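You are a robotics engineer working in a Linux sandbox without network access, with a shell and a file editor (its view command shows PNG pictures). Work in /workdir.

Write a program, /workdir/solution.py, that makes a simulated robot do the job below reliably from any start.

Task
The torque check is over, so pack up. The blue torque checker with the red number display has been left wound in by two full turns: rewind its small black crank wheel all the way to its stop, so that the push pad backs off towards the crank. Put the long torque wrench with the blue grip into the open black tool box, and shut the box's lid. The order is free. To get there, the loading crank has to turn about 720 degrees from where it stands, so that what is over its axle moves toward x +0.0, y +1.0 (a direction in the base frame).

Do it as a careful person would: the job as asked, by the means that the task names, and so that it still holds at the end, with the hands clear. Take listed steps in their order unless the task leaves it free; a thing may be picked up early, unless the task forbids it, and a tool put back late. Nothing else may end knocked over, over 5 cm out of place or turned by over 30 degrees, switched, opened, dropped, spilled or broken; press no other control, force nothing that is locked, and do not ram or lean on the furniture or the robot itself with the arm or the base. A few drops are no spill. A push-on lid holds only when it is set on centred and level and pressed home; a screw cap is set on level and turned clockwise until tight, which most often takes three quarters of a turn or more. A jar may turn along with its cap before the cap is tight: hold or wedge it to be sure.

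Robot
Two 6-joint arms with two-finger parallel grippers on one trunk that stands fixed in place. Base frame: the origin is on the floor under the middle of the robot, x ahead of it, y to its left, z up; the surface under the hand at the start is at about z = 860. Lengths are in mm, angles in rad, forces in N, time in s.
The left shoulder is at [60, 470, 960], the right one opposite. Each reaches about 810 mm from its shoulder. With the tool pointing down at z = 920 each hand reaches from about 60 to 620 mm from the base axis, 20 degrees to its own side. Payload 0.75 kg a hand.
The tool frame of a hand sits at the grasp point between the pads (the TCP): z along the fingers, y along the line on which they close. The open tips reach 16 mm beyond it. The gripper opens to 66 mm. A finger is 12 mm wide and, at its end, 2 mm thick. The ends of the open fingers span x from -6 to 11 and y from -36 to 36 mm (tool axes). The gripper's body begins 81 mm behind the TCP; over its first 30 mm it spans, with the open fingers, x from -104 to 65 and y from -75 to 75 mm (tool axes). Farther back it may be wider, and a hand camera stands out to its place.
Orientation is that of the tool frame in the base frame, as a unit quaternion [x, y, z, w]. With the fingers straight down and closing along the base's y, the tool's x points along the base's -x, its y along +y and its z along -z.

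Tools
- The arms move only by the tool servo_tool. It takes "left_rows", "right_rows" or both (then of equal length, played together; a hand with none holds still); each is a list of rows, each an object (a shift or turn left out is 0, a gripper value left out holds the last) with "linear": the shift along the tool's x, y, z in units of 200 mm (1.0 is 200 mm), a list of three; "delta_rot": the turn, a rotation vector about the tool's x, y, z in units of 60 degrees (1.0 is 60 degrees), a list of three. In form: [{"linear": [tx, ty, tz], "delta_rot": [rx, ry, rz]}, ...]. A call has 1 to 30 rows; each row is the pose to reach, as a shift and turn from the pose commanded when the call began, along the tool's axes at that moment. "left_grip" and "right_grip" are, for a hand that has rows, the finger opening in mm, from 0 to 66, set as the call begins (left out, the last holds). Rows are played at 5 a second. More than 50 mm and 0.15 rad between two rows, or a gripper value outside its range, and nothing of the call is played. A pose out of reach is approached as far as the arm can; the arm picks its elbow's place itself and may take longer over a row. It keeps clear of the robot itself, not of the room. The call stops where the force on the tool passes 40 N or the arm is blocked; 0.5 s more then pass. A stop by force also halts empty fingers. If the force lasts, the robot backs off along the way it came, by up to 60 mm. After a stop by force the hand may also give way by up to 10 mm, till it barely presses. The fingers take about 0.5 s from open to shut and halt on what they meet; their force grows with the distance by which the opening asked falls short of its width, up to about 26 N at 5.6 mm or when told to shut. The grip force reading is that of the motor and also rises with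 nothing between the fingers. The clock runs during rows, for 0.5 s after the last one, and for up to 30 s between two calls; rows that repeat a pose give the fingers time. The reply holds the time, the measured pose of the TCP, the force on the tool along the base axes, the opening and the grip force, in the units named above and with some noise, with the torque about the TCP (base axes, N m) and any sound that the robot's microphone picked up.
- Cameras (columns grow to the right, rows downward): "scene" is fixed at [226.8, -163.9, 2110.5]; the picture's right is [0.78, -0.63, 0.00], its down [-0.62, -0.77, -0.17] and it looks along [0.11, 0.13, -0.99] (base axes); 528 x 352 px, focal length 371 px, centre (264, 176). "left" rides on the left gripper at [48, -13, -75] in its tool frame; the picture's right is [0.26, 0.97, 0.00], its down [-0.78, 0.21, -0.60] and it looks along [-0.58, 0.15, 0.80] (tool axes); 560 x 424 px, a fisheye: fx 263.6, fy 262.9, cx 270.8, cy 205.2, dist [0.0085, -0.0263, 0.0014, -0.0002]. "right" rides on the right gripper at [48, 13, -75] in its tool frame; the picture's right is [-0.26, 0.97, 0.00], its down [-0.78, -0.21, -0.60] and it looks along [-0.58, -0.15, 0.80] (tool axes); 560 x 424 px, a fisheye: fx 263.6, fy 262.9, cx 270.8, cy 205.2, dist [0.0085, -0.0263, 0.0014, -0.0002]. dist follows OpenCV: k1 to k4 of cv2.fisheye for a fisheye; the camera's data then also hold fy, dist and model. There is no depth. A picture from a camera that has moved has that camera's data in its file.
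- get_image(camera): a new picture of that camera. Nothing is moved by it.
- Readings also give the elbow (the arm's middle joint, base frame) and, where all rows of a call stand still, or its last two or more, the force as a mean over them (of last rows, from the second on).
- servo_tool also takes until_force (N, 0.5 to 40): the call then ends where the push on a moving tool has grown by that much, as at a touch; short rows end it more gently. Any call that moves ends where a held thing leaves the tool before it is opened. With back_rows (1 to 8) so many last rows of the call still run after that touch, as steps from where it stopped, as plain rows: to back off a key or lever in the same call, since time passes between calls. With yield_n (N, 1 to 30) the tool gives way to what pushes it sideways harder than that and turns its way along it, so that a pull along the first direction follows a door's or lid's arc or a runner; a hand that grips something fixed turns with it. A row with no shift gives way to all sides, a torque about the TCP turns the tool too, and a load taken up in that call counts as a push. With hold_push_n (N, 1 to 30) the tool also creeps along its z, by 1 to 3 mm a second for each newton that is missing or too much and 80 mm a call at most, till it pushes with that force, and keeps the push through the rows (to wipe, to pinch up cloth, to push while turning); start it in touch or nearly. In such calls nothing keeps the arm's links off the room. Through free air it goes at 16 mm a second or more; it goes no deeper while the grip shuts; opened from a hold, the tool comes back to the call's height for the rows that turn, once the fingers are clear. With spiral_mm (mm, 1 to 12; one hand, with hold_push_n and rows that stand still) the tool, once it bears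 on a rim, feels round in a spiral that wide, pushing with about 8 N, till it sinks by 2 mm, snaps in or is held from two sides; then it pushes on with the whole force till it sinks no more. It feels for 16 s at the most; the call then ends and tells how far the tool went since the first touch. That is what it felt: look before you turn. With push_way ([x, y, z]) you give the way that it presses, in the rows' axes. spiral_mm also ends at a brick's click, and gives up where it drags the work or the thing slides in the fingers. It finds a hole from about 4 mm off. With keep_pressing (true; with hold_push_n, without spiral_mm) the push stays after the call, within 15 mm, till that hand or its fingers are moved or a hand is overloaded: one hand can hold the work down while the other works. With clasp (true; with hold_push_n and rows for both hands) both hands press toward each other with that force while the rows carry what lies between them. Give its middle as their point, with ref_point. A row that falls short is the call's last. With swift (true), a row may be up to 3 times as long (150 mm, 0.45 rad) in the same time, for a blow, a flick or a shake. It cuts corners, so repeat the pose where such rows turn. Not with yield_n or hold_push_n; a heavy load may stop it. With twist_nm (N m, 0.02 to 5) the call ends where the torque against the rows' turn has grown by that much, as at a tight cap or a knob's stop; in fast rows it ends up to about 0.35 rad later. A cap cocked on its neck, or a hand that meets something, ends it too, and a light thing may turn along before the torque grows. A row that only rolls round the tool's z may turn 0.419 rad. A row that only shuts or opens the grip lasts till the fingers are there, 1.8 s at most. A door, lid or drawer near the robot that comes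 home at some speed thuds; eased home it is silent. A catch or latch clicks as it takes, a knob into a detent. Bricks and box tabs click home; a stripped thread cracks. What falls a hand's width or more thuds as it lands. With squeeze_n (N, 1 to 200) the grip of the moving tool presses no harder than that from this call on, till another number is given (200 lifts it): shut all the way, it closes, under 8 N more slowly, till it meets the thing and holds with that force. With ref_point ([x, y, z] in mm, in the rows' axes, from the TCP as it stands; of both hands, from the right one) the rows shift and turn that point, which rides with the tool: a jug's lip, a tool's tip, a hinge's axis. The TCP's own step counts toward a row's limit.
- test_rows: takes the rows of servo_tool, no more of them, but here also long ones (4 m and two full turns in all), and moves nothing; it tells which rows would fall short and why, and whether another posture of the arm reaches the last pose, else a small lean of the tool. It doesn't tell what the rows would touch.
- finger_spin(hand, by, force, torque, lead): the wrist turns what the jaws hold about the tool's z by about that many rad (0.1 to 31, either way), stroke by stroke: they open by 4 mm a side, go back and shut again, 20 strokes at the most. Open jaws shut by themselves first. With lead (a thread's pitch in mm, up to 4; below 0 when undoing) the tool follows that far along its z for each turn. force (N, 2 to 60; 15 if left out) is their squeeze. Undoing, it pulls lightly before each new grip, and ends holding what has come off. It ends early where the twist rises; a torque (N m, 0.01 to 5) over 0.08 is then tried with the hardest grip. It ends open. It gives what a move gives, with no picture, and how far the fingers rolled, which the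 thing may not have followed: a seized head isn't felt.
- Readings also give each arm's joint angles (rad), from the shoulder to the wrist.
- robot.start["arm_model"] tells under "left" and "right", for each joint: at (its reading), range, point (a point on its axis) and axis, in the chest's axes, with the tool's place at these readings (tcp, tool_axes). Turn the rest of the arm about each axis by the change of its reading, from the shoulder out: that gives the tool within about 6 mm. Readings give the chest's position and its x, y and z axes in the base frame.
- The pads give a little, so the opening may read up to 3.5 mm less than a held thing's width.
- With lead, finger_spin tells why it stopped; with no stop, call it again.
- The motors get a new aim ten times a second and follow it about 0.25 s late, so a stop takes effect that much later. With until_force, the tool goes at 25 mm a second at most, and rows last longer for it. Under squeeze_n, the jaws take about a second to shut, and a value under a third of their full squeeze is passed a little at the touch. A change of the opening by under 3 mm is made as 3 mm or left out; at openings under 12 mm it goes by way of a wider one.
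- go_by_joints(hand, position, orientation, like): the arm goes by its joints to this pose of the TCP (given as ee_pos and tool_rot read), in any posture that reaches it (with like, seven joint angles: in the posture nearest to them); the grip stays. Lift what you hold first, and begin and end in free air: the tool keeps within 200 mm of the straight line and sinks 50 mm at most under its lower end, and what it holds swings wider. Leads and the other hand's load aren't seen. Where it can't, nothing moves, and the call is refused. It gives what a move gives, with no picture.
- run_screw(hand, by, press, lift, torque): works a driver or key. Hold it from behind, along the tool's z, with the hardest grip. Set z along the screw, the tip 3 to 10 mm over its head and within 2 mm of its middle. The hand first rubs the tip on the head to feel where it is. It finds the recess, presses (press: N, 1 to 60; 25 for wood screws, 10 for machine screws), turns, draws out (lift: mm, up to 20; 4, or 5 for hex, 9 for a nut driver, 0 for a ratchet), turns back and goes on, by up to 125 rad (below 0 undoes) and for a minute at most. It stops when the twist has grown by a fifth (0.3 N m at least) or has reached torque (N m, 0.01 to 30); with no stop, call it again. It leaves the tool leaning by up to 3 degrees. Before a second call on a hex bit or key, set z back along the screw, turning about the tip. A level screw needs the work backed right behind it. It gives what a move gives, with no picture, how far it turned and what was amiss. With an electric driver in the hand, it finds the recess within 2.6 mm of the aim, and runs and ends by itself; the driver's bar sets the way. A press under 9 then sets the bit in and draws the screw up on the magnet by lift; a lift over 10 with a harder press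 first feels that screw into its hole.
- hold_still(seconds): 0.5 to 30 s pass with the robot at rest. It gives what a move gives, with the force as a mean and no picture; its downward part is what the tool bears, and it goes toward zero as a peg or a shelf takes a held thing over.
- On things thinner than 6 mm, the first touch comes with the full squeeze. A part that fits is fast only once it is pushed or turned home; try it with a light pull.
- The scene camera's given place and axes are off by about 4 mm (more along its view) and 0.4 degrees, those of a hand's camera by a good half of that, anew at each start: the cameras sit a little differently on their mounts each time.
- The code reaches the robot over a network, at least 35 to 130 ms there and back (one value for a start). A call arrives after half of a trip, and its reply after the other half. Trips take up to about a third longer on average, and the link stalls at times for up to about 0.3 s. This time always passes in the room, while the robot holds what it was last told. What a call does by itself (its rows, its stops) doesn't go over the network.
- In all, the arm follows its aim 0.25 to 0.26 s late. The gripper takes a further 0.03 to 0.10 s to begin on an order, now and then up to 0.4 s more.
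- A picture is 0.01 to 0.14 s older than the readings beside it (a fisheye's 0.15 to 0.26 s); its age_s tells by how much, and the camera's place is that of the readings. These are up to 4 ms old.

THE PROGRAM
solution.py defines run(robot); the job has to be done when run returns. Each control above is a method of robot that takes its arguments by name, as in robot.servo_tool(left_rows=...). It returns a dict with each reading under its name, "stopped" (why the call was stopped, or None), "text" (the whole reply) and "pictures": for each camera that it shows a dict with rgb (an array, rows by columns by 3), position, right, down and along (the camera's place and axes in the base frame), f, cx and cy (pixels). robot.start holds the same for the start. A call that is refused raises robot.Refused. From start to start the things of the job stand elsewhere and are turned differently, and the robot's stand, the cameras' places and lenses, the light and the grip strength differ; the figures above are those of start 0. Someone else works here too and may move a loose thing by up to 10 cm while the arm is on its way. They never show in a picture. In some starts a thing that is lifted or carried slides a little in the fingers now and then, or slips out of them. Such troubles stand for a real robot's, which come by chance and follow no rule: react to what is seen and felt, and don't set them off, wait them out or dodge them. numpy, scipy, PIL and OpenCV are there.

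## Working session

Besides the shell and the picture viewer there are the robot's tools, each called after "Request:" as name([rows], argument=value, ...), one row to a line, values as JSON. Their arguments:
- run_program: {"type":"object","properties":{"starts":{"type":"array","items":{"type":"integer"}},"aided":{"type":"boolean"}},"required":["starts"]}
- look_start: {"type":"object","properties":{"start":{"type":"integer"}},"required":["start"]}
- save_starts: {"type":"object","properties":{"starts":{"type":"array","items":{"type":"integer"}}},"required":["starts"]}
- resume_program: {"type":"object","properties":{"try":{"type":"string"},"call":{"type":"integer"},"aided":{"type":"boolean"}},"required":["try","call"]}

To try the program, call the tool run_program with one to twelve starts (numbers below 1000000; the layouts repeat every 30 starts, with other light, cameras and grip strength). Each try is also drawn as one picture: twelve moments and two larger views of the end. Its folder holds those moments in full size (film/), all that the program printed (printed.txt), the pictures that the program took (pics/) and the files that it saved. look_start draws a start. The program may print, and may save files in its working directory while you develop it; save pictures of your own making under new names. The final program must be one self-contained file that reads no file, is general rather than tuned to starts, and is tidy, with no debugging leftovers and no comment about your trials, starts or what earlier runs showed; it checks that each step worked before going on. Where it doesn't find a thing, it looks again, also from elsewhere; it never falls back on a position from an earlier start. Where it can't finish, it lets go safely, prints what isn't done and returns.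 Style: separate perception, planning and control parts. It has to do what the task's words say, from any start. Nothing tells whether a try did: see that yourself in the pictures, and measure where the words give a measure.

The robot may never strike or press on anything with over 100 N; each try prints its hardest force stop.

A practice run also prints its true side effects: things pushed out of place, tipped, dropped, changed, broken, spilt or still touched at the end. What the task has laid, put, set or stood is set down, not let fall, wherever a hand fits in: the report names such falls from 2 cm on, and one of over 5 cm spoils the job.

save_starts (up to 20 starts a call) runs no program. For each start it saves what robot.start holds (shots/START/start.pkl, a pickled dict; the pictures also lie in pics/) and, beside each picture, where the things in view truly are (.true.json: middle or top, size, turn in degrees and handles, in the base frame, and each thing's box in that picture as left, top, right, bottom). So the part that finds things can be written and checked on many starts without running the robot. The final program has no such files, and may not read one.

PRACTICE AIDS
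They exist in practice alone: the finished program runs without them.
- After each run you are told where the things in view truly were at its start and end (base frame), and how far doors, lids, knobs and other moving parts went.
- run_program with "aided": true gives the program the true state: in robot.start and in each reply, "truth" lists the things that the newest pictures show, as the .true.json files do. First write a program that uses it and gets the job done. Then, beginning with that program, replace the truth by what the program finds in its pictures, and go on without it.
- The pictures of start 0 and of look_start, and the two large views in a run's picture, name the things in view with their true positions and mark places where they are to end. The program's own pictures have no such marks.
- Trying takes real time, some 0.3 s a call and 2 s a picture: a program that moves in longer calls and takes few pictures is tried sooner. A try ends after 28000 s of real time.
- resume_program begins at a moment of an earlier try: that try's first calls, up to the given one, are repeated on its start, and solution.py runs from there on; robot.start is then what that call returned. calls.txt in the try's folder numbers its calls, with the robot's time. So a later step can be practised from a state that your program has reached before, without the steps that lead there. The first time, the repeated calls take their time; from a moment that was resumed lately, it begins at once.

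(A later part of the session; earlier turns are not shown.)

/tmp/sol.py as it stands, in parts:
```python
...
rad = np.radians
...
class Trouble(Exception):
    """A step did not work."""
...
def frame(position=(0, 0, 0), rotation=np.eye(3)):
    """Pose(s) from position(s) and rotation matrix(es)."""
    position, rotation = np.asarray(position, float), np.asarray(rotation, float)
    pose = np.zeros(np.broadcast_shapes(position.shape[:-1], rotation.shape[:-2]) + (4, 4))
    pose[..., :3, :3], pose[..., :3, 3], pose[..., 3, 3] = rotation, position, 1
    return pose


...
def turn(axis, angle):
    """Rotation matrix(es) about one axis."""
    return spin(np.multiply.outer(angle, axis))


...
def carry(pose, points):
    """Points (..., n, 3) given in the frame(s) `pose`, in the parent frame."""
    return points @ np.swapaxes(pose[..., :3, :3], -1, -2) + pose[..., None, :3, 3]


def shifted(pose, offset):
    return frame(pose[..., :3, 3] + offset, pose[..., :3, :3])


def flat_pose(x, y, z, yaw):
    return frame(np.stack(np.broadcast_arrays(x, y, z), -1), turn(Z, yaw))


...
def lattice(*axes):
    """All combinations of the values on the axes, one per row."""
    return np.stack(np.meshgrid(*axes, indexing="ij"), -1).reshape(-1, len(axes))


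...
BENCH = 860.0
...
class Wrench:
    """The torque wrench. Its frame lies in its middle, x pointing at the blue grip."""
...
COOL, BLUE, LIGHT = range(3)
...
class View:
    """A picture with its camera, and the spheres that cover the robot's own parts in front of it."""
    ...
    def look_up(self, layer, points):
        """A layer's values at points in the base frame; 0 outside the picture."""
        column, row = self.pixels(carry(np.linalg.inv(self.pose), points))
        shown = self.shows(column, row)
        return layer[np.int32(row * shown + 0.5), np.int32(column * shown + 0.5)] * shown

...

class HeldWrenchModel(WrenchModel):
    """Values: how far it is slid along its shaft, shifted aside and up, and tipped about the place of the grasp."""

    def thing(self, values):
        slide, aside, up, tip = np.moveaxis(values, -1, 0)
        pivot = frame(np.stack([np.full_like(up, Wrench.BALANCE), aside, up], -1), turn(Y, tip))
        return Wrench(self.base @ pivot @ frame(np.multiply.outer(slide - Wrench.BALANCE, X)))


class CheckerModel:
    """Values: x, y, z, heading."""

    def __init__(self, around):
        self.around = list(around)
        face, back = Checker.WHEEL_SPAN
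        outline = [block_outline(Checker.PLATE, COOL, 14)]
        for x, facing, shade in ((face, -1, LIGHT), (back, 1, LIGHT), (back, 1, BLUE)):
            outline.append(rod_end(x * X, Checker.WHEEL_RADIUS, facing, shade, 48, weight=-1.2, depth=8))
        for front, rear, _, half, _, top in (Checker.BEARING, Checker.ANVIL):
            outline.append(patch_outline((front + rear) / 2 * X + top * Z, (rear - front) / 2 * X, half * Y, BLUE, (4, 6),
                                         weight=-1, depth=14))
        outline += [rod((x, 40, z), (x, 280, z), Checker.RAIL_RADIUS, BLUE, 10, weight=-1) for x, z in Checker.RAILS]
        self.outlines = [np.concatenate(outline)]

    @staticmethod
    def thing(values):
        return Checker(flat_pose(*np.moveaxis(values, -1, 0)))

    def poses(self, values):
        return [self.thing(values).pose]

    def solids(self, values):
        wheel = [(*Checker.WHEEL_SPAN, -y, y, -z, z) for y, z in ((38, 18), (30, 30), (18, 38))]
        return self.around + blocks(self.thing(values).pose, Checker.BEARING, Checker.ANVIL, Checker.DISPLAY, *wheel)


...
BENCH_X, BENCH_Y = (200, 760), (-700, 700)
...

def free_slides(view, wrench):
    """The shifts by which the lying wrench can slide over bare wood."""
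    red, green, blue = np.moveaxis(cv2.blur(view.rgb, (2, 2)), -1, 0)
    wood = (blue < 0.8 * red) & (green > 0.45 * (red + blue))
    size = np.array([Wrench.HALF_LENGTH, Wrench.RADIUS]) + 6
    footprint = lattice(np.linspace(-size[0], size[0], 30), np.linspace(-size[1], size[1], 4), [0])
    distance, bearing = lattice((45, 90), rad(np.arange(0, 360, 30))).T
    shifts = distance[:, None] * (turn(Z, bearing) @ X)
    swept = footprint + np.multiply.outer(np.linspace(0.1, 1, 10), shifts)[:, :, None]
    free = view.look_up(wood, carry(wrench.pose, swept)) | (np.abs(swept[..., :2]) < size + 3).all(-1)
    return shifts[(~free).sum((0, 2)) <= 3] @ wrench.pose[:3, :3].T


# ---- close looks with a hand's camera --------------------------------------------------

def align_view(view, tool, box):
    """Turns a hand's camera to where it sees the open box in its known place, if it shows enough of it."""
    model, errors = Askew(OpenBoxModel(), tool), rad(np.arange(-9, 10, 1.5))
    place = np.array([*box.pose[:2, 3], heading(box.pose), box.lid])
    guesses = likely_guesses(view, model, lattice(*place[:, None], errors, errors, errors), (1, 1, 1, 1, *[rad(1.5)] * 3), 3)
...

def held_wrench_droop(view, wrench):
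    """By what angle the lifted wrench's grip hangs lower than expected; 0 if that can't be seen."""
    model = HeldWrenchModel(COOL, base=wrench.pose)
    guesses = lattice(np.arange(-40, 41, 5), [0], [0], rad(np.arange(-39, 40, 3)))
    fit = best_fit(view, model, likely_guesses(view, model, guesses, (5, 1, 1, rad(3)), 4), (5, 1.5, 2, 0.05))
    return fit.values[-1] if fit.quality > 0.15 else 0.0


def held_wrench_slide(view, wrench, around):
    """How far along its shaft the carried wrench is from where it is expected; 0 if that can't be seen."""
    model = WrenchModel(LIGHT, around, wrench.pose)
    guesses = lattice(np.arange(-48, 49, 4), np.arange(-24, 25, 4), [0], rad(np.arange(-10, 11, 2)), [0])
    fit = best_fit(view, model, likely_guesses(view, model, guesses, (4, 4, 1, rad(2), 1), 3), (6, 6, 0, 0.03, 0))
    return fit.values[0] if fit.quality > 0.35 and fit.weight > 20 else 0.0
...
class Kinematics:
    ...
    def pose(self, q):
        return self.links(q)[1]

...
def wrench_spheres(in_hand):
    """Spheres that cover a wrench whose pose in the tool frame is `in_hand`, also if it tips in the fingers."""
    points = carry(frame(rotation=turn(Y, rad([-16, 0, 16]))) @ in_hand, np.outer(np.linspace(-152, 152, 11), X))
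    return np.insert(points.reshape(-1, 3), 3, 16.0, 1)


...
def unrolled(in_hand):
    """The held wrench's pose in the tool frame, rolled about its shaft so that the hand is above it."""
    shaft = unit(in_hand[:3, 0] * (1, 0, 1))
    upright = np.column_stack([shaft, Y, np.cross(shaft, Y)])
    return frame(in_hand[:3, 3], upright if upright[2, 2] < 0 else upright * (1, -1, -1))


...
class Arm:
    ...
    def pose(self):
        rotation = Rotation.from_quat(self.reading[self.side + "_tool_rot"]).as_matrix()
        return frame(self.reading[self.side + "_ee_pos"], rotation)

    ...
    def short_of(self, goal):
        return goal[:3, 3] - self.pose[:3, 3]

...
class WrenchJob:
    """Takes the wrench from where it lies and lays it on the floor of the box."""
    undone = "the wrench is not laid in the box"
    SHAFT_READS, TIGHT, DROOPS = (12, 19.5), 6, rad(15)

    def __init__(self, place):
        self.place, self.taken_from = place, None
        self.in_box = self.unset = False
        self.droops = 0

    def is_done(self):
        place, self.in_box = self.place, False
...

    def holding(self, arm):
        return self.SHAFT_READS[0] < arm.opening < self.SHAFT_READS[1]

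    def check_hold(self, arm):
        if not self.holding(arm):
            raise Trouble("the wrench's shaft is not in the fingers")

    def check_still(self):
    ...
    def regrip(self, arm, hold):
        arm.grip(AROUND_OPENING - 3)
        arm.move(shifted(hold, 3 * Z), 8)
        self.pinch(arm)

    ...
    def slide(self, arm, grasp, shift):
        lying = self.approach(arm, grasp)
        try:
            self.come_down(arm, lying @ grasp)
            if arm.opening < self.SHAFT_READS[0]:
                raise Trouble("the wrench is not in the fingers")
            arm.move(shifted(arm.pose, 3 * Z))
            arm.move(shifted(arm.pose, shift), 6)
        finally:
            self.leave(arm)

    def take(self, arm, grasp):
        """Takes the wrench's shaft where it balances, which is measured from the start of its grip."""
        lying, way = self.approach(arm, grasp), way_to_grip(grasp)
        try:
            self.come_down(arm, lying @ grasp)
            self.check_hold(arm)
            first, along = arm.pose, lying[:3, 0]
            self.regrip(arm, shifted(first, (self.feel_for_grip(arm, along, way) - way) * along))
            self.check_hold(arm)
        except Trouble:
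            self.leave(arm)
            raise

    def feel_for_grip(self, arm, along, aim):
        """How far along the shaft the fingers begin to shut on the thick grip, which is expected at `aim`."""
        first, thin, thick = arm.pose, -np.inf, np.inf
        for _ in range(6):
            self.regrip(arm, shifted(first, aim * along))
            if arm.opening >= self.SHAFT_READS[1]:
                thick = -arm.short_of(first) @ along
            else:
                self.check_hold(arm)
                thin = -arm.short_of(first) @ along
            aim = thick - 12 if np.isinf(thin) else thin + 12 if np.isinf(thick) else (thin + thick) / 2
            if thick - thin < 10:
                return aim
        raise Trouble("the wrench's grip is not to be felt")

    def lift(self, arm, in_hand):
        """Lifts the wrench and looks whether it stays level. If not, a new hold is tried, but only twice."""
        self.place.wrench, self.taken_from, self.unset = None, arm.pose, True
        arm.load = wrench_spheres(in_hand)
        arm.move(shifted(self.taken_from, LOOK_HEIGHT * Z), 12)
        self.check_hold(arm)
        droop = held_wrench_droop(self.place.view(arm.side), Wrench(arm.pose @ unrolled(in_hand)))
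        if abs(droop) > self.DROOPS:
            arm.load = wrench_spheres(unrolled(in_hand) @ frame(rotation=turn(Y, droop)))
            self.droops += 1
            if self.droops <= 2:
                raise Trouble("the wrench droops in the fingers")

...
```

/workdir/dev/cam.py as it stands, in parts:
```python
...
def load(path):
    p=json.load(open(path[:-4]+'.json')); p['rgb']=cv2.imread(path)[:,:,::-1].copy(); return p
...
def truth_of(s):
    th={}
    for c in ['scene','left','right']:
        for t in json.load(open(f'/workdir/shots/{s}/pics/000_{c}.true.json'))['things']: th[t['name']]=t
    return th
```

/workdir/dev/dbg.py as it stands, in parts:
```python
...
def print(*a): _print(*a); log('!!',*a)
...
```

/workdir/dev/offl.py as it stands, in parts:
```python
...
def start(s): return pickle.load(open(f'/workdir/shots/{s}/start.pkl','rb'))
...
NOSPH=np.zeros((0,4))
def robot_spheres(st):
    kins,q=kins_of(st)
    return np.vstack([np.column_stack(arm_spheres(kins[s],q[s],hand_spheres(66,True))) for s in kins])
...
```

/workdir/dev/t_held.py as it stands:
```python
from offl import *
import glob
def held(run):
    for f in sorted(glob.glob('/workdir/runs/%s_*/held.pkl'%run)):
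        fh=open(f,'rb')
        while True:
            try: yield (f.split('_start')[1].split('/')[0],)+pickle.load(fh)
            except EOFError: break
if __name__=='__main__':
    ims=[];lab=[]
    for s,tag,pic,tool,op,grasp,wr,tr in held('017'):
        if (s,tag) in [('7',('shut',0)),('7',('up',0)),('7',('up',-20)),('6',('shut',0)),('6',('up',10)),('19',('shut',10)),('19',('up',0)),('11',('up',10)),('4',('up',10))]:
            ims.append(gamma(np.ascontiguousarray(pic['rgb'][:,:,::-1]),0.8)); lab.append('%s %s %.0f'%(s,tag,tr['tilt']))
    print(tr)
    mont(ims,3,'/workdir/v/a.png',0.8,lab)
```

```bash
cd /workdir; python - <<'EOF'
import re
def sub(path, old, new, count=1):
    s=open(path).read(); assert s.count(old)>=1, (path, old); open(path,'w').write(s.replace(old,new) if count==0 else s.replace(old,new,count))
# droop
s=open('src/cc_models.py').read()
a=s.index('class HeldWrenchModel'); b=s.index('class CheckerModel'); open('src/cc_models.py','w').write(s[:a]+s[b:])
s=open('src/cd_finders.py').read()
a=s.index('def held_wrench_droop'); b=s.index('def held_wrench_slide')
s=s[:a]+'''def held_wrench_droop(before, after, wrench):
    """By what angle the wrench has tipped in the fingers between two views of the camera on that hand."""
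    points = lattice(np.arange(-160, 161, 2), np.arange(-12, 13, 1.5), [0])
    points = points[(np.abs(points[:, 1]) < Wrench.SHAFT_RADIUS - 1) | (points[:, 0] > Wrench.GRIP_FROM)]
    points = points[after.look_up(before.shades[LIGHT], carry(wrench.pose, points)) > 0]
    tips = rad(np.arange(-45, 46, 3))
    level, tipped = carry(wrench.pose, points), carry(wrench.pose @ frame(rotation=turn(Y, tips)), points)
    change = sum((after.look_up(after.shades[shade], tipped) - after.look_up(before.shades[shade], level)) ** 2
                 for shade in (COOL, LIGHT))
    return tips[np.argmin((change / (change + 4)).mean(1))]


'''+s[b:]
a=s.index('def free_slides'); b=s.index('# ---- close looks')
s=s[:a]+'''def free_slides(view, wrench):
    """The shifts by which the lying wrench can slide over bare wood. Its ends may jut out over the bench's front."""
    red, green, blue = np.moveaxis(cv2.blur(view.rgb, (2, 2)), -1, 0)
    wood = (blue < 0.8 * red) & (green > 0.45 * (red + blue))
    xs = np.arange(100, BENCH_X[1], 4)
    rows = view.look_up(wood, lattice(xs, np.arange(*BENCH_Y, 20), [BENCH])).reshape(len(xs), -1)
    front = xs[np.argmax(rows.mean(1) > 0.15)]
    size = np.array([Wrench.HALF_LENGTH, Wrench.RADIUS]) + 6
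    footprint = lattice(np.linspace(-size[0], size[0], 30), np.linspace(-size[1], size[1], 4), [0])
    distance, bearing = lattice((45, 90), rad(np.arange(0, 360, 30))).T
    shifts = distance[:, None] * (turn(Z, bearing) @ X)
    swept = footprint + np.multiply.outer(np.linspace(0.1, 1, 10), shifts)[:, :, None]
    places = carry(wrench.pose, swept)
    jutting = (places[..., 0] < front + 8) & (np.abs(footprint[:, 0]) > 120)
    free = view.look_up(wood, places) | jutting | (np.abs(swept[..., :2]) < size + 3).all(-1)
    return shifts[(~free).sum((0, 2)) <= 3] @ wrench.pose[:3, :3].T


'''+s[b:]
open('src/cd_finders.py','w').write(s)
p='src/h_task.py'
sub(p,'SHAFT_READS, TIGHT, DROOPS = (12, 19.5), 6, rad(15)','LEAST_HELD, LEAST_GRIP, TIGHT, DROOPS = 10, 19.5, 6, rad(8)')
sub(p,'''    def holding(self, arm):
        return self.SHAFT_READS[0] < arm.opening < self.SHAFT_READS[1]

    def check_hold(self, arm):
        if not self.holding(arm):
            raise Trouble("the wrench's shaft is not in the fingers")
''','''    def check_hold(self, arm, by_shaft=False):
        if arm.opening < self.LEAST_HELD:
            raise Trouble("the wrench is not in the fingers")
        if by_shaft and arm.opening > self.LEAST_GRIP:
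            raise Trouble("the fingers are not on the wrench's shaft")
''')
sub(p,'''            if arm.opening < self.SHAFT_READS[0]:
                raise Trouble("the wrench is not in the fingers")
''','''            self.check_hold(arm)
''')
sub(p,'''            self.check_hold(arm)
            first, along = arm.pose, lying[:3, 0]
            self.regrip(arm, shifted(first, (self.feel_for_grip(arm, along, way) - way) * along))
            self.check_hold(arm)
''','''            self.check_hold(arm, by_shaft=True)
            first, along = arm.pose, lying[:3, 0]
            self.regrip(arm, shifted(first, (self.feel_for_grip(arm, along, way) - way) * along))
            self.check_hold(arm, by_shaft=True)
''')
sub(p,'''        for _ in range(6):
            self.regrip(arm, shifted(first, aim * along))
            if arm.opening >= self.SHAFT_READS[1]:
                thick = -arm.short_of(first) @ along
            else:
                self.check_hold(arm)
                thin''','''        for tolerance in (10, 10, 10, 10, 10, 12, 13, 14, 15):
            self.regrip(arm, shifted(first, aim * along))
            self.check_hold(arm)
            if arm.opening > self.LEAST_GRIP:
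                thick = -arm.short_of(first) @ along
            else:
                thin''')
sub(p,'if thick - thin < 10:','if thick - thin < tolerance:')
sub(p,'''        self.place.wrench, self.taken_from, self.unset = None, arm.pose, True
''','''        before = self.place.view(arm.side)
        self.place.wrench, self.taken_from, self.unset = None, arm.pose, True
''')
sub(p,'held_wrench_droop(self.place.view(arm.side), ','held_wrench_droop(before, self.place.view(arm.side), ')
sub(p,'arm.load = wrench_spheres(unrolled(in_hand) @ frame(rotation=turn(Y, droop)))','arm.load = np.vstack([arm.load, wrench_spheres(unrolled(in_hand) @ frame(rotation=turn(Y, droop)))])')
sub(p,'if not self.holding(arm):\n                arm.load','if arm.opening < self.LEAST_HELD:\n                arm.load')
EOF
./mk.sh dev/none.py; grep -n "holding\|SHAFT_READS\|HeldWrench" /tmp/sol.py
cat > dev/t_held6.py <<'EOF'
from t_held import *
for s,tag,pic,tool,op,grasp,wr,tr in held('017'):
    if op<10: continue
    view=View(pic,NOSPH); w=tool@unrolled(np.linalg.inv(grasp))
    if tag[0]=='shut': prev=view; continue
    tp=np.degrees(np.arcsin(max(0,tr['foot_top_z'][1]-tr['foot_top_z'][0]-27)/332))
    print('true %2.0f: %.0f'%(tp,np.degrees(held_wrench_droop(prev,view,Wrench(w)))),end=' | ')
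print()
for s in list(range(20))+list(range(90,110)):
    st=start(s); v=View(st['pictures']['scene'],robot_spheres(st)); th=truth_of(s) if False else None
    red, green, blue = np.moveaxis(cv2.blur(v.rgb, (2, 2)), -1, 0)
    wood = (blue < 0.8 * red) & (green > 0.45 * (red + blue))
    xs = np.arange(100, BENCH_X[1], 4)
    rows = v.look_up(wood, lattice(xs, np.arange(*BENCH_Y, 20), [BENCH])).reshape(len(xs), -1).mean(1)
    k=np.argmax(rows>0.15); print(s,xs[k],'%.2f/%.2f'%(rows[:k-1].max(),rows[k+2:k+20].min()),end=' | ')
print()
v=View(load('/workdir/runs/037_start68/pics/'+sorted(f for f in __import__('os').listdir('/workdir/runs/037_start68/pics') if f.endswith('scene.png'))[4]),NOSPH)
print(free_slides(v,Wrench(flat_pose(482.9,-134.6,873,rad(173.7)))).round()[:,:2].tolist())
EOF
cd dev; python t_held6.py
```

```text
true 11: -12 | true 19: -12 | true 25: 18 | true 29: -27 | true  1: 0 | true 30: -12 | true  1: 0 | true 14: -15 | true  0: 0 | true  0: 0 | true 13: -12 | true  1: 0 | true  0: 0 | true  1: 0 | true  8: -6 | true 34: -33 | true  1: 0 | true  1: 0 | true 23: -15 | 
0 240 0.00/0.63 | 1 288 0.01/0.63 | 2 288 0.01/0.49 | 3 236 0.00/0.40 | 4 336 0.03/0.63 | 5 336 0.01/0.63 | 6 280 0.04/0.61 | 7 272 0.00/0.47 | 8 332 0.01/0.41 | 9 232 0.07/0.41 | 10 328 0.00/0.37 | 11 224 0.04/0.44 | 12 340 0.00/0.47 | 13 284 0.01/0.47 | 14 284 0.00/0.46 | 15 292 0.00/0.40 | 16 284 0.04/0.64 | 17 284 0.11/0.50 | 18 284 0.01/0.54 | 19 292 0.01/0.54 | 90 228 0.07/0.51 | 91 288 0.00/0.59 | 92 288 0.00/0.54 | 93 236 0.00/0.54 | 94 344 0.04/0.60 | 95 328 0.00/0.61 | 96 284 0.11/0.60 | 97 280 0.03/0.54 | 98 328 0.03/0.40 | 99 228 0.07/0.41 | 100 340 0.00/0.59 | 101 240 0.00/0.49 | 102 328 0.00/0.51 | 103 284 0.00/0.50 | 104 288 0.01/0.49 | 105 284 0.03/0.64 | 106 284 0.03/0.30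 | 107 284 0.07/0.49 | 108 280 0.07/0.51 | 109 288 0.03/0.49 | 
[[-45.0, 5.0], [-27.0, -36.0], [-5.0, -45.0], [18.0, -41.0], [36.0, -27.0], [-10.0, -89.0], [36.0, -82.0], [73.0, -53.0]]
```

Request:
run_program(starts=[68,98,93,105,78,76,69,65], aided=true)

```text
start 68: the program ran to its end; ended at 597 s after 273 calls; force stops 0; side effects: none; picture: runs/038_start68/film.png
truly, at the start (base frame, mm): loading crank middle [558.0, 420.0, 919.0], turned to 720.0 degrees (shut 0.0, open 1080.0); torque wrench middle [536.0, -183.0, 873.0], turned 173.0 degrees; tool box middle [424.0, 110.0, 921.0], turned -88.0 degrees; tool box lid middle [598.0, 115.0, 1077.0], turned to 105.0 degrees (shut 0.0, open 105.0); red rag middle [503.0, -701.0, 861.0], its own corners [[374.0, -638.0, 861.0], [436.0, -825.0, 862.0], [625.0, -763.0, 861.0], [563.0, -576.0, 861.0]], 100% lying open; tool battery middle [600.0, -301.0, 892.0], turned -90.0 degrees; torque checker push pad middle [674.0, 420.0, 919.0], slid to -0.0 (shut 0.0, open 26.0)
truly, at the end (base frame, mm): loading crank middle [558.0, 420.0, 919.0], turned to 0.0 degrees (shut 0.0, open 1080.0); tool box middle [424.0, 110.0, 922.0], turned -88.0 degrees; tool box lid middle [423.0, 110.0, 1027.0], turned to -0.0 degrees (shut 0.0, open 105.0); torque checker screw nut middle [619.0, 420.0, 919.0], slid to 0.0 (shut -1.0, open 37.0); torque checker push pad middle [650.0, 420.0, 919.0], slid to -0.0 (shut 0.0, open 26.0); red rag middle [503.0, -701.0, 861.0], its own corners [[374.0, -638.0, 861.0], [436.0, -825.0, 862.0], [625.0, -763.0, 861.0], [563.0, -576.0, 861.0]], 100% lying open; tool battery middle [600.0, -301.0, 892.0], turned -90.0 degrees
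truly, parts that move: loading crank turns from 0 (shut) to 1080 (open) degrees: 720 at the start, -0 to 720 on the way, 0 at the end; tool box lid turns from 0 (shut) to 105 (open) degrees: 105 at the start, -0 to 105 on the way, -0 at the end; torque checker push pad slides from 0 (shut) to 26 (open) mm: -0 at the start, -0 to -0 on the way, -0 at the end; thirty millimetre black bolt drawer slides from 0 (shut) to 126 (open) mm: 0 at the start, 0 to 0 on the way, 0 at the end; twelve millimetre black bolt drawer slides from 0 (shut) to 126 (open) mm: 0 at the start, 0 to 0 on the way, 0 at the end; twelve millimetre brass bolt drawer slides from 0 (shut) to 126 (open) mm: 0 at the start, 0 to 0 on the way, 0 at the end; thirty millimetre stainless bolt drawer slides from 0 (shut) to 126 (open) mm: 0 at the start, 0 to 0 on the way, 0 at the end; sixteen millimetre brass bolt drawer slides from 0 (shut) to 126 (open) mm: 0 at the start, 0 to 0 on the way, 0 at the end
Trouble: the wrench is not where it was
All done.

start 98: the program ran to its end; ended at 599 s after 263 calls; force stops 0; side effects: none; picture: runs/038_start98/film.png
truly, at the start (base frame, mm): loading crank middle [558.0, 420.0, 919.0], turned to 720.0 degrees (shut 0.0, open 1080.0); torque wrench middle [536.0, -183.0, 873.0], turned 173.0 degrees; tool box middle [424.0, 110.0, 921.0], turned -88.0 degrees; tool box lid middle [598.0, 115.0, 1077.0], turned to 105.0 degrees (shut 0.0, open 105.0); red rag middle [503.0, -701.0, 861.0], its own corners [[374.0, -638.0, 861.0], [436.0, -825.0, 862.0], [625.0, -763.0, 861.0], [563.0, -576.0, 861.0]], 100% lying open; tool battery middle [600.0, -301.0, 892.0], turned -90.0 degrees; torque checker push pad middle [674.0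, 420.0, 919.0], slid to -0.0 (shut 0.0, open 26.0)
truly, at the end (base frame, mm): loading crank middle [558.0, 420.0, 919.0], turned to 0.0 degrees (shut 0.0, open 1080.0); tool box middle [424.0, 110.0, 922.0], turned -88.0 degrees; tool box lid middle [423.0, 110.0, 1027.0], turned to -0.0 degrees (shut 0.0, open 105.0); torque checker screw nut middle [619.0, 420.0, 919.0], slid to 0.0 (shut -1.0, open 37.0); torque checker push pad middle [650.0, 420.0, 919.0], slid to -0.0 (shut 0.0, open 26.0); red rag middle [503.0, -701.0, 861.0], its own corners [[374.0, -638.0, 861.0], [436.0, -825.0, 862.0], [625.0, -763.0, 861.0], [563.0, -576.0, 861.0]], 100% lying open; tool battery middle [600.0, -301.0, 892.0], turned -90.0 degrees
truly, parts that move: loading crank turns from 0 (shut) to 1080 (open) degrees: 720 at the start, -0 to 720 on the way, 0 at the end; tool box lid turns from 0 (shut) to 105 (open) degrees: 105 at the start, -0 to 105 on the way, -0 at the end; torque checker push pad slides from 0 (shut) to 26 (open) mm: -0 at the start, -0 to -0 on the way, -0 at the end; thirty millimetre black bolt drawer slides from 0 (shut) to 126 (open) mm: 0 at the start, 0 to 0 on the way, 0 at the end; twelve millimetre brass bolt drawer slides from 0 (shut) to 126 (open) mm: 0 at the start, 0 to 0 on the way, 0 at the end; twelve millimetre black bolt drawer slides from 0 (shut) to 126 (open) mm: 0 at the start, 0 to 0 on the way, 0 at the end; sixteen millimetre brass bolt drawer slides from 0 (shut) to 126 (open) mm: 0 at the start, 0 to 0 on the way, 0 at the end; thirty millimetre stainless bolt drawer slides from 0 (shut) to 126 (open) mm: 0 at the start, 0 to 0 on the way, 0 at the end
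All done.

start 93: the program ran to its end; ended at 478 s after 228 calls; force stops 0; side effects: none; picture: runs/038_start93/film.png
truly, at the start (base frame, mm): loading crank middle [458.0, 470.0, 919.0], turned to 720.0 degrees (shut 0.0, open 1080.0); torque wrench middle [400.0, -204.0, 873.0], turned 177.0 degrees; tool box middle [329.0, 70.0, 921.0], turned -90.0 degrees; tool box lid middle [504.0, 70.0, 1077.0], turned to 105.0 degrees (shut 0.0, open 105.0); tool battery middle [464.0, -350.0, 892.0], turned -90.0 degrees; red rag middle [403.0, -651.0, 861.0], its own corners [[274.0, -588.0, 861.0], [336.0, -775.0, 862.0], [525.0, -713.0, 861.0], [463.0, -526.0, 861.0]], 100% lying open; torque checker push pad middle [574.0, 470.0, 919.0], slid to -0.0 (shut 0.0, open 26.0)
truly, at the end (base frame, mm): loading crank middle [458.0, 470.0, 919.0], turned to -0.0 degrees (shut 0.0, open 1080.0); torque wrench middle [340.0, 60.0, 877.0], turned -90.0 degrees; tool box middle [329.0, 70.0, 922.0], turned -90.0 degrees; tool box lid middle [328.0, 70.0, 1027.0], turned to -0.0 degrees (shut 0.0, open 105.0); torque checker screw nut middle [518.0, 470.0, 919.0], slid to -0.0 (shut -1.0, open 37.0); tool battery middle [464.0, -350.0, 892.0], turned -90.0 degrees; torque checker push pad middle [550.0, 470.0, 919.0], slid to -0.0 (shut 0.0, open 26.0); red rag middle [403.0, -651.0, 861.0], its own corners [[274.0, -588.0, 861.0], [336.0, -775.0, 862.0], [525.0, -713.0, 861.0], [463.0, -526.0, 861.0]], 100% lying open
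truly, parts that move: loading crank turns from 0 (shut) to 1080 (open) degrees: 720 at the start, -0 to 720 on the way, -0 at the end; tool box lid turns from 0 (shut) to 105 (open) degrees: 105 at the start, -0 to 105 on the way, -0 at the end; torque checker push pad slides from 0 (shut) to 26 (open) mm: -0 at the start, -0 to -0 on the way, -0 at the end; battery charger power switch turns from 0 (shut) to 90 (open) degrees: 0 at the start, 0 to 0 on the way, 0 at the end; thirty millimetre black bolt drawer slides from 0 (shut) to 126 (open) mm: 0 at the start, 0 to 0 on the way, 0 at the end; twelve millimetre black bolt drawer slides from 0 (shut) to 126 (open) mm: 0 at the start, 0 to 0 on the way, 0 at the end; twelve millimetre brass bolt drawer slides from 0 (shut) to 126 (open) mm: 0 at the start, 0 to 0 on the way, 0 at the end; thirty millimetre stainless bolt drawer slides from 0 (shut) to 126 (open) mm: 0 at the start, 0 to 0 on the way, 0 at the end
Trouble: the wrench is not where it was
All done.

start 105: the program ran to its end; ended at 623 s after 337 calls; force stops 0; side effects: none; picture: runs/038_start105/film.png
truly, at the start (base frame, mm): loading crank middle [508.0, 470.0, 919.0], turned to 720.0 degrees (shut 0.0, open 1080.0); torque wrench middle [515.0, -184.0, 873.0], turned -13.0 degrees; tool box middle [431.0, 106.0, 921.0], turned -98.0 degrees; tool box lid middle [604.0, 82.0, 1077.0], turned to 105.0 degrees (shut 0.0, open 105.0); red rag middle [453.0, -651.0, 861.0], its own corners [[324.0, -588.0, 861.0], [386.0, -775.0, 862.0], [575.0, -713.0, 861.0], [513.0, -526.0, 861.0]], 100% lying open; tool battery middle [550.0, -299.0, 892.0], turned -90.0 degrees; torque checker push pad middle [624.0, 470.0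, 919.0], slid to -0.0 (shut 0.0, open 26.0)
truly, at the end (base frame, mm): loading crank middle [508.0, 470.0, 919.0], turned to -0.0 degrees (shut 0.0, open 1080.0); torque wrench middle [423.0, 102.0, 877.0], turned 84.0 degrees; tool box middle [431.0, 106.0, 922.0], turned -98.0 degrees; tool box lid middle [430.0, 106.0, 1027.0], turned to -0.0 degrees (shut 0.0, open 105.0); torque checker screw nut middle [568.0, 470.0, 919.0], slid to -0.0 (shut -1.0, open 37.0); torque checker push pad middle [600.0, 470.0, 919.0], slid to -0.0 (shut 0.0, open 26.0); red rag middle [453.0, -651.0, 861.0], its own corners [[324.0, -588.0, 861.0], [386.0, -775.0, 862.0], [575.0, -713.0, 861.0], [513.0, -526.0, 861.0]], 100% lying open; tool battery middle [550.0, -299.0, 892.0], turned -90.0 degrees
truly, parts that move: loading crank turns from 0 (shut) to 1080 (open) degrees: 720 at the start, -0 to 720 on the way, -0 at the end; tool box lid turns from 0 (shut) to 105 (open) degrees: 105 at the start, -0 to 105 on the way, -0 at the end; torque checker push pad slides from 0 (shut) to 26 (open) mm: -0 at the start, -0 to -0 on the way, -0 at the end; twelve millimetre black bolt drawer slides from 0 (shut) to 126 (open) mm: 0 at the start, 0 to 0 on the way, 0 at the end; thirty millimetre black bolt drawer slides from 0 (shut) to 126 (open) mm: 0 at the start, 0 to 0 on the way, 0 at the end; thirty millimetre stainless bolt drawer slides from 0 (shut) to 126 (open) mm: 0 at the start, 0 to 0 on the way, 0 at the end; sixteen millimetre black bolt drawer slides from 0 (shut) to 126 (open) mm: 0 at the start, 0 to 0 on the way, 0 at the end; twelve millimetre brass bolt drawer slides from 0 (shut) to 126 (open) mm: 0 at the start, 0 to 0 on the way, 0 at the end
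Trouble: the wrench is not where it was
Trouble: the right arm was stopped: stopped in row 7 (right hand): the held thing left the tool; the commanded pose is now the measured one
All done.

start 78: the program ran to its end; ended at 483 s after 239 calls; force stops 0; side effects: none; picture: runs/038_start78/film.png
truly, at the start (base frame, mm): loading crank middle [508.0, 220.0, 919.0], turned to 720.0 degrees (shut 0.0, open 1080.0); torque wrench middle [498.0, -350.0, 873.0], turned -171.0 degrees; tool box middle [431.0, -70.0, 921.0], turned 58.0 degrees; tool box lid middle [282.0, 21.0, 1077.0], turned to 105.0 degrees (shut 0.0, open 105.0); tool battery middle [550.0, -474.0, 892.0], turned -90.0 degrees
truly, at the end (base frame, mm): loading crank middle [508.0, 220.0, 919.0], turned to 0.0 degrees (shut 0.0, open 1080.0); tool box middle [431.0, -70.0, 922.0], turned 58.0 degrees; tool box lid middle [432.0, -71.0, 1027.0], turned to -0.0 degrees (shut 0.0, open 105.0); tool battery middle [550.0, -474.0, 892.0], turned -90.0 degrees; torque checker screw nut middle [569.0, 220.0, 919.0], slid to 0.0 (shut -1.0, open 37.0)
truly, parts that move: loading crank turns from 0 (shut) to 1080 (open) degrees: 720 at the start, -0 to 720 on the way, 0 at the end; tool box lid turns from 0 (shut) to 105 (open) degrees: 105 at the start, -0 to 105 on the way, -0 at the end; battery charger power switch turns from 0 (shut) to 90 (open) degrees: 0 at the start, 0 to 0 on the way, 0 at the end; thirty millimetre black bolt drawer slides from 0 (shut) to 126 (open) mm: 0 at the start, 0 to 0 on the way, 0 at the end; twelve millimetre black bolt drawer slides from 0 (shut) to 126 (open) mm: 0 at the start, 0 to 0 on the way, 0 at the end; twelve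 millimetre brass bolt drawer slides from 0 (shut) to 126 (open) mm: 0 at the start, 0 to 0 on the way, 0 at the end; thirty millimetre stainless bolt drawer slides from 0 (shut) to 126 (open) mm: 0 at the start, 0 to 0 on the way, 0 at the end; torque checker push pad slides from 0 (shut) to 26 (open) mm: -0 at the start, -0 to -0 on the way, -0 at the end
All done.

start 76: the program ran to its end; ended at 551 s after 275 calls; force stops 0; side effects: none; picture: runs/038_start76/film.png
truly, at the start (base frame, mm): loading crank middle [508.0, 420.0, 919.0], turned to 720.0 degrees (shut 0.0, open 1080.0); torque wrench middle [497.0, -413.0, 873.0], turned 4.0 degrees; tool box middle [456.0, -112.0, 921.0], turned -35.0 degrees; tool box lid middle [556.0, 31.0, 1077.0], turned to 105.0 degrees (shut 0.0, open 105.0); tool battery middle [550.0, -497.0, 892.0], turned -90.0 degrees; red rag middle [453.0, -701.0, 861.0], its own corners [[324.0, -638.0, 861.0], [386.0, -825.0, 862.0], [575.0, -763.0, 861.0], [513.0, -576.0, 861.0]], 100% lying open; torque checker push pad middle [624.0, 420.0, 919.0], slid to -0.0 (shut 0.0, open 26.0)
truly, at the end (base frame, mm): loading crank middle [508.0, 420.0, 919.0], turned to -0.0 degrees (shut 0.0, open 1080.0); tool box middle [456.0, -112.0, 922.0], turned -35.0 degrees; tool box lid middle [455.0, -113.0, 1027.0], turned to -0.0 degrees (shut 0.0, open 105.0); torque checker screw nut middle [568.0, 420.0, 919.0], slid to -0.0 (shut -1.0, open 37.0); tool battery middle [550.0, -497.0, 892.0], turned -90.0 degrees; torque checker push pad middle [600.0, 420.0, 919.0], slid to -0.0 (shut 0.0, open 26.0); red rag middle [453.0, -701.0, 861.0], its own corners [[324.0, -638.0, 861.0], [386.0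, -825.0, 862.0], [575.0, -763.0, 861.0], [513.0, -576.0, 861.0]], 100% lying open
truly, parts that move: loading crank turns from 0 (shut) to 1080 (open) degrees: 720 at the start, -0 to 720 on the way, -0 at the end; tool box lid turns from 0 (shut) to 105 (open) degrees: 105 at the start, -0 to 105 on the way, -0 at the end; torque checker push pad slides from 0 (shut) to 26 (open) mm: -0 at the start, -0 to -0 on the way, -0 at the end; thirty-five millimetre black bolt drawer slides from 0 (shut) to 126 (open) mm: 0 at the start, 0 to 0 on the way, 0 at the end; thirty millimetre black bolt drawer slides from 0 (shut) to 126 (open) mm: 0 at the start, 0 to 0 on the way, 0 at the end; sixteen millimetre black bolt drawer slides from 0 (shut) to 126 (open) mm: 0 at the start, 0 to 0 on the way, 0 at the end; twelve millimetre black bolt drawer slides from 0 (shut) to 126 (open) mm: 0 at the start, 0 to 0 on the way, 0 at the end; sixteen millimetre brass bolt drawer slides from 0 (shut) to 126 (open) mm: 0 at the start, 0 to 0 on the way, 0 at the end
Trouble: the wrench is not where it was
Trouble: the wrench is not in the fingers
Trouble: the wrench is not where it was
All done.

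start 69: the program ran to its end; ended at 639 s after 300 calls; force stops 0; side effects: none; picture: runs/038_start69/film.png
truly, at the start (base frame, mm): loading crank middle [458.0, 420.0, 919.0], turned to 720.0 degrees (shut 0.0, open 1080.0); torque wrench middle [441.0, -108.0, 873.0], turned 177.0 degrees; tool box middle [383.0, 160.0, 921.0], turned 82.0 degrees; tool box lid middle [210.0, 183.0, 1077.0], turned to 105.0 degrees (shut 0.0, open 105.0); torque checker push pad middle [574.0, 420.0, 919.0], slid to -0.0 (shut 0.0, open 26.0); red rag middle [403.0, -701.0, 861.0], its own corners [[274.0, -638.0, 861.0], [336.0, -825.0, 862.0], [525.0, -763.0, 861.0], [463.0, -576.0, 861.0]], 100% lying open; tool battery middle [500.0, -238.0, 892.0], turned -90.0 degrees
truly, at the end (base frame, mm): loading crank middle [458.0, 420.0, 919.0], turned to 0.0 degrees (shut 0.0, open 1080.0); tool box middle [383.0, 161.0, 922.0], turned 83.0 degrees; tool box lid middle [384.0, 161.0, 1027.0], turned to -0.0 degrees (shut 0.0, open 105.0); torque checker screw nut middle [519.0, 420.0, 919.0], slid to 0.0 (shut -1.0, open 37.0); torque checker push pad middle [550.0, 420.0, 919.0], slid to -0.0 (shut 0.0, open 26.0); red rag middle [403.0, -701.0, 861.0], its own corners [[274.0, -638.0, 861.0], [336.0, -825.0, 862.0], [525.0, -763.0, 861.0], [463.0, -576.0, 861.0]], 100% lying open; tool battery middle [500.0, -238.0, 892.0], turned -90.0 degrees
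truly, parts that move: loading crank turns from 0 (shut) to 1080 (open) degrees: 720 at the start, -0 to 720 on the way, 0 at the end; tool box lid turns from 0 (shut) to 105 (open) degrees: 105 at the start, -0 to 105 on the way, -0 at the end; torque checker push pad slides from 0 (shut) to 26 (open) mm: -0 at the start, -0 to -0 on the way, -0 at the end; battery charger power switch turns from 0 (shut) to 90 (open) degrees: 0 at the start, 0 to 0 on the way, 0 at the end; thirty millimetre black bolt drawer slides from 0 (shut) to 126 (open) mm: 0 at the start, 0 to 0 on the way, 0 at the end; twelve millimetre brass bolt drawer slides from 0 (shut) to 126 (open) mm: 0 at the start, 0 to 0 on the way, 0 at the end; twelve millimetre black bolt drawer slides from 0 (shut) to 126 (open) mm: 0 at the start, 0 to 0 on the way, 0 at the end; thirty millimetre stainless bolt drawer slides from 0 (shut) to 126 (open) mm: 0 at the start, 0 to 0 on the way, 0 at the end
Trouble: the wrench is not in the fingers
All done.

start 65: the program ran to its end; ended at 502 s after 225 calls; force stops 2, the hardest at 40 N; side effects: torque wrench was let fall 3 cm into its place; picture: runs/038_start65/film.png
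truly, at the start (base frame, mm): loading crank middle [558.0, 420.0, 919.0], turned to 720.0 degrees (shut 0.0, open 1080.0); torque wrench middle [514.0, -233.0, 873.0], turned -168.0 degrees; tool box middle [464.0, 134.0, 921.0], turned -103.0 degrees; tool box lid middle [634.0, 94.0, 1077.0], turned to 105.0 degrees (shut 0.0, open 105.0); tool battery middle [600.0, -341.0, 892.0], turned -90.0 degrees; red rag middle [503.0, -701.0, 861.0], its own corners [[374.0, -638.0, 861.0], [436.0, -825.0, 862.0], [625.0, -763.0, 861.0], [563.0, -576.0, 861.0]], 100% lying open; torque checker push pad middle [674.0, 420.0, 919.0], slid to -0.0 (shut 0.0, open 26.0)
truly, at the end (base frame, mm): loading crank middle [558.0, 420.0, 919.0], turned to 0.0 degrees (shut 0.0, open 1080.0); tool box middle [464.0, 134.0, 922.0], turned -103.0 degrees; tool box lid middle [463.0, 134.0, 1027.0], turned to -0.0 degrees (shut 0.0, open 105.0); torque checker screw nut middle [619.0, 420.0, 919.0], slid to 0.0 (shut -1.0, open 37.0); tool battery middle [600.0, -341.0, 892.0], turned -90.0 degrees; torque checker push pad middle [650.0, 420.0, 919.0], slid to -0.0 (shut 0.0, open 26.0); red rag middle [503.0, -701.0, 861.0], its own corners [[374.0, -638.0, 861.0], [436.0, -825.0, 862.0], [625.0, -763.0, 861.0], [563.0, -576.0, 861.0]], 100% lying open
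truly, parts that move: loading crank turns from 0 (shut) to 1080 (open) degrees: 720 at the start, -0 to 720 on the way, 0 at the end; tool box lid turns from 0 (shut) to 105 (open) degrees: 105 at the start, -0 to 105 on the way, -0 at the end; torque checker push pad slides from 0 (shut) to 26 (open) mm: -0 at the start, -0 to -0 on the way, -0 at the end; thirty millimetre black bolt drawer slides from 0 (shut) to 126 (open) mm: 0 at the start, 0 to 0 on the way, 0 at the end; twelve millimetre black bolt drawer slides from 0 (shut) to 126 (open) mm: 0 at the start, 0 to 0 on the way, 0 at the end; twelve millimetre brass bolt drawer slides from 0 (shut) to 126 (open) mm: 0 at the start, 0 to 0 on the way, 0 at the end; thirty millimetre stainless bolt drawer slides from 0 (shut) to 126 (open) mm: 0 at the start, 0 to 0 on the way, 0 at the end; battery charger power switch turns from 0 (shut) to 90 (open) degrees: 0 at the start, 0 to 0 on the way, 0 at the end
All done.
```

```bash
cd /workdir; grep -n "" runs/038_start65/log.txt | cut -c1-190 | awk '/lift>move/{f=1} f{print} /go_home/{if(f)exit}' | sed 's/ L105.0//'; echo; grep -h "held_wrench_droop" -B1 runs/038_*/log.txt | grep -v "^--" | paste - - | sed 's/.*W\[/W[/; s/B\[[^#]*#//' | tr '\n' ';'
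```

```text
62:82 r lift>move 10 [ 503.5 -232.2  985.1] o15.4 F [  1  -1 -16] e1.63  W[513, -235, 979] -167/0 p0 B[464, 134] -103
63:  # held_wrench_droop 0
64:102 r carry_over_box>travel>travel 88 [ 461.9  123.1 1084.6] o15.4 F [ 0 -1 -2] e0.48  W[470, 128, 1091] -107/21 p21 B[464, 134] -103 stopped in row 26 (right hand): the force on t
65:103 r carry_over_box>travel>travel 3 [ 462.5  127.2 1098.1] o15.4 F [-22 -26 -13] e0.46  W[471, 131, 1106] -106/24 p23 B[464, 134] -103
66:  # find_box [455.2 138.1 860. ] -103.4 lid 105 w86 q0.53  w67 q0.17 
67:  # held_wrench_slide -3.9143942393399715 w34 q0.85 [-3.91  0.15  0.   -0.05  0.  ]
68:118 r lay_in_box 57 [459.8 116.7 913.7] o15.4 F [ 9 12  2] e0.52  W[467, 123, 915] -105/7 p2 B[464, 134] -103 stopped in row 27 (right hand): the force on the tool passed its limit
69:119 r lay_in_box 2 [460.6 117.7 913.7] o15.4 F [-12 -16  -3] e0.51  W[467, 124, 915] -105/7 p2 B[464, 134] -103
70:120 r lay_in_box>set_down>touch_down 1 [461.  118.4 914.6] o15.4 F [-1  1  1] e0.52  W[468, 125, 915] -105/5 p2 B[464, 134] -103
71:121 r set_down>touch_down>relax 3 [462.4 117.8 911.2] o15.4 F [21 28 -3] e0.53  W[470, 124, 912] -105/5 p3 B[464, 134] -103
72:123 r lay_in_box>set_down>grip 4 [461.4 118.8 915.1] o30.2 F [16 23 -3] e0.54  W[492, 118, 878] -108/90 p1 B[464, 134] -103
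73:135 r lay_in_box>back_out 56 [ 463.3  122.  1107.2] o30.2 F [-20 -25 -11] e0.51  W[492, 118, 878] -108/90 p1 B[464, 134] -103
74:148 r go_home>travel>travel 57 [ 293.6 -477.5 1155.9] o30.2 F [12  0 10] e1.44  W[492, 118, 878] -108/90 p1 B[464, 134] -103

W[438, -207, 985] -16/1 p1  held_wrench_droop 0;W[513, -235, 979] -167/0 p0  held_wrench_droop 0;W[530, -223, 980] 175/0 p0  held_wrench_droop 0;W[463, -113, 982] -174/1 p1  held_wrench_droop 0;W[428, -451, 984] 2/0 p0  held_wrench_droop 0;W[498, -351, 983] -171/0 p0  held_wrench_droop 0;W[477, -189, 978] -179/0 p0  held_wrench_droop 0;W[568, -209, 976] 175/0 p0  held_wrench_droop 0;
```

```bash
cd /workdir; for s in 69 76; do grep -n "" runs/038_start$s/log.txt | cut -c1-170 | sed 's/ B\[.*L105.0//' | awk '{print} /not in the fingers/{exit}' | grep -v "find_checker\|find_box\|go_home" | tail -32; echo; done
```

```text
3:  # find_wrench [ 438.  -113.5  873. ] 177.3  w82 q0.61  w0 q0.00 
4:  # plan_pick -2 right z[-0.64 -0.2  -0.74] x[ 0.8 -0.2 -0.6]
5:  # plan_sliding 10 ('right', array([140. ,   1.2,   3.8]), array([ 0. , -0.3, -1. ]), array([ 20.6, -40. ,   0. ]))
6:16 r slide>approach>grip 4 [ 300.5 -470.1 1158. ] o50.0 F [3 1 3] e1.39  W[441, -108, 873] 177/0 p0
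7:21 r approach>travel>travel 19 [ 297.  -110.   982.6] o50.0 F [2 2 7] e1.53  W[441, -108, 873] 177/0 p0
9:  # find_wrench [ 437.4 -112.7  873. ] 176.9  w70 q0.64  w0 q0.00 
10:27 r approach>settle>move 4 [ 296.8 -109.5  928.4] o50.0 F [2 2 7] e1.63  W[441, -108, 873] 177/0 p0
11:28 r approach>settle>move 1 [ 297.2 -109.4  928.2] o50.0 F [10 13  0] e1.64  W[441, -108, 873] 177/0 p0
12:28 r approach>settle>move 1 [ 299.  -108.9  932.3] o50.0 F [ 0  2 -7] e1.64  W[441, -108, 873] 177/0 p0
14:  # find_wrench [ 437.  -112.5  873. ] 176.7  w68 q0.61  w0 q0.00 
15:  # sight_lying_wrench [ 437.3 -128.6  873. ] 165.0  w81 q0.44 [ 1.82 15.08  0.   -0.22  0.18]
16:35 r approach>settle>move 3 [302.9 -94.1 922.1] o50.0 F [ -7 -11   1] e1.62  W[441, -108, 873] 177/0 p0
17:36 r slide>come_down>grip 4 [303.7 -92.7 922.2] o40.0 F [ -8 -12  -1] e1.62  W[441, -108, 873] 177/0 p0
18:38 r slide>come_down>move 3 [302.8 -87.5 910.8] o39.2 F [ 5  9 19] e1.65  W[441, -104, 875] 177/17 p2
19:38 r slide>come_down>touch_down 1 [303.1 -86.  910.9] o38.9 F [ 2  8 22] e1.65  W[441, -103, 875] 177/22 p3
20:39 r come_down>touch_down>relax 1 [303.2 -86.  911.4] o39.8 F [0 2 0] e1.65  W[441, -103, 875] 177/22 p3
21:41 r come_down>pinch>grip 4 [303.2 -86.  911.6] o26.7 F [ 2  3 -1] e1.65  W[441, -108, 873] 177/0 p0
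22:42 r come_down>pinch>touch_down 1 [302.6 -86.8 907.1] o26.7 F [1 1 5] e1.66  W[441, -108, 873] 177/0 p0
23:42 r come_down>pinch>touch_down 1 [302.5 -86.2 904.2] o26.7 F [2 2 7] e1.66  W[441, -109, 873] 177/0 p0
24:44 r come_down>pinch>touch_down 1 [303.1 -85.2 902.5] o26.5 F [ 3  3 11] e1.67  W[441, -109, 873] 177/0 p0
25:44 r come_down>pinch>touch_down 1 [303.6 -83.4 901.6] o26.2 F [ 0  4 12] e1.67  W[441, -107, 874] 177/7 p1
26:45 r pinch>touch_down>relax 1 [303.6 -83.1 901.8] o26.5 F [1 3 0] e1.67  W[441, -107, 874] 177/7 p1
27:47 r come_down>pinch>grip 4 [303.7 -83.2 901.9] o0.0 F [ 1  2 -3] e1.67  W[441, -109, 873] 177/0 p0
28:48 r slide>leave>grip 4 [303.7 -82.6 903.8] o39.9 F [ 1  3 -1] e1.67  W[441, -111, 873] 178/0 p0
29:50 r slide>leave>move 5 [303.7 -83.6 965.8] o40.0 F [  0   0 -10] e1.57  W[441, -111, 873] 178/0 p0
30:!! Trouble: the wrench is not in the fingers

4:  # plan_pick 9 right z[ 0.41 -0.24 -0.88] x[-0.9 -0.1 -0.4]
5:9 r take>approach>grip 4 [ 300.1 -469.7 1158.7] o50.0 F [0 1 0] e1.39  W[497, -413, 873] 4/0 p0
6:12 r approach>travel>travel 10 [ 493.5 -399.5  985. ] o50.0 F [1 0 6] e1.61  W[497, -413, 873] 4/0 p0
8:  # find_wrench None w36 q0.41  w0 q0.00 
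9:!! Trouble: the wrench is not where it was
13:  # find_wrench [ 492.8 -398.7  873. ] 2.8  w82 q0.60  w0 q0.00 
14:  # plan_pick 9 right z[ 0.41 -0.24 -0.88] x[-0.9 -0.1 -0.4]
15:28 r take>approach>grip 4 [ 297.4 -469.3 1164.5] o50.0 F [ 5  0 -1] e1.38  W[497, -413, 873] 4/0 p0
16:31 r approach>travel>travel 10 [ 493.2 -398.9  987.3] o50.0 F [1 1 6] e1.60  W[497, -413, 873] 4/0 p0
18:  # find_wrench None w38 q0.40  w0 q0.00 
19:36 r approach>settle>move 4 [ 493.1 -398.7  930. ] o50.0 F [2 1 6] e1.71  W[427, -445, 873] 4/0 p0
21:  # find_wrench None w32 q0.27  w0 q0.00 
22:  # sight_lying_wrench None w57 q0.23 [  4.46 -44.96   0.    -0.25   0.23]
23:42 r approach>settle>move 1 [ 493.7 -398.   922.3] o50.0 F [2 0 7] e1.73  W[427, -445, 873] 4/0 p0
24:44 r take>come_down>grip 4 [ 493.9 -397.3  921.2] o40.0 F [0 1 6] e1.72  W[427, -445, 873] 4/0 p0
25:45 r take>come_down>move 3 [ 494.6 -396.8  898.8] o40.0 F [1 2 6] e1.75  W[427, -445, 873] 4/0 p0
26:46 r take>come_down>touch_down 1 [ 495.2 -396.9  894.5] o40.0 F [1 1 7] e1.76  W[427, -445, 873] 4/0 p0
27:46 r take>come_down>touch_down 1 [ 494.4 -397.1  890.4] o40.0 F [1 2 7] e1.77  W[427, -445, 873] 4/0 p0
28:47 r take>come_down>touch_down 1 [ 493.5 -397.6  886.4] o40.0 F [1 2 6] e1.77  W[427, -445, 873] 4/0 p0
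29:48 r take>come_down>touch_down 1 [ 494.3 -397.9  883.3] o39.9 F [0 1 9] e1.77  W[427, -445, 873] 4/0 p0
30:48 r take>come_down>touch_down 1 [ 494.5 -397.8  883. ] o39.6 F [-5  1 16] e1.78  W[427, -445, 873] 4/0 p0
31:49 r take>come_down>touch_down 1 [ 494.6 -397.6  882.7] o39.0 F [-7  3 23] e1.78  W[427, -445, 873] 4/0 p0
32:50 r come_down>touch_down>relax 1 [ 494.7 -397.5  883.7] o40.0 F [-5 -2 -4] e1.78  W[427, -445, 873] 4/0 p0
33:51 r come_down>pinch>grip 4 [ 495.3 -396.8  884. ] o26.9 F [-4  1  0] e1.78  W[427, -445, 873] 4/0 p0
34:52 r come_down>pinch>touch_down 1 [ 496.4 -396.   881.3] o26.8 F [-2  1 10] e1.78  W[427, -445, 873] 4/0 p0
35:53 r come_down>pinch>touch_down 1 [ 496.6 -396.1  881. ] o26.7 F [-3  3 17] e1.78  W[427, -445, 873] 4/0 p0
36:54 r come_down>pinch>touch_down 1 [ 496.6 -395.8  880.6] o26.3 F [-9  2 23] e1.79  W[427, -445, 873] 4/0 p0
37:54 r pinch>touch_down>relax 1 [ 496.6 -395.9  881.2] o26.8 F [-9 -2  0] e1.78  W[427, -445, 873] 4/0 p0
38:56 r come_down>pinch>grip 4 [ 497.1 -395.4  881.6] o0.0 F [-2  1  0] e1.78  W[427, -445, 873] 4/0 p0
39:58 r take>leave>grip 4 [ 498.1 -400.1  883.2] o39.4 F [-2 -3  2] e1.79  W[427, -445, 873] 4/0 p0
40:59 r take>leave>move 5 [ 500.  -398.8  942.9] o40.0 F [  2  -1 -10] e1.70  W[427, -445, 873] 4/0 p0
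41:!! Trouble: the wrench is not in the fingers
```

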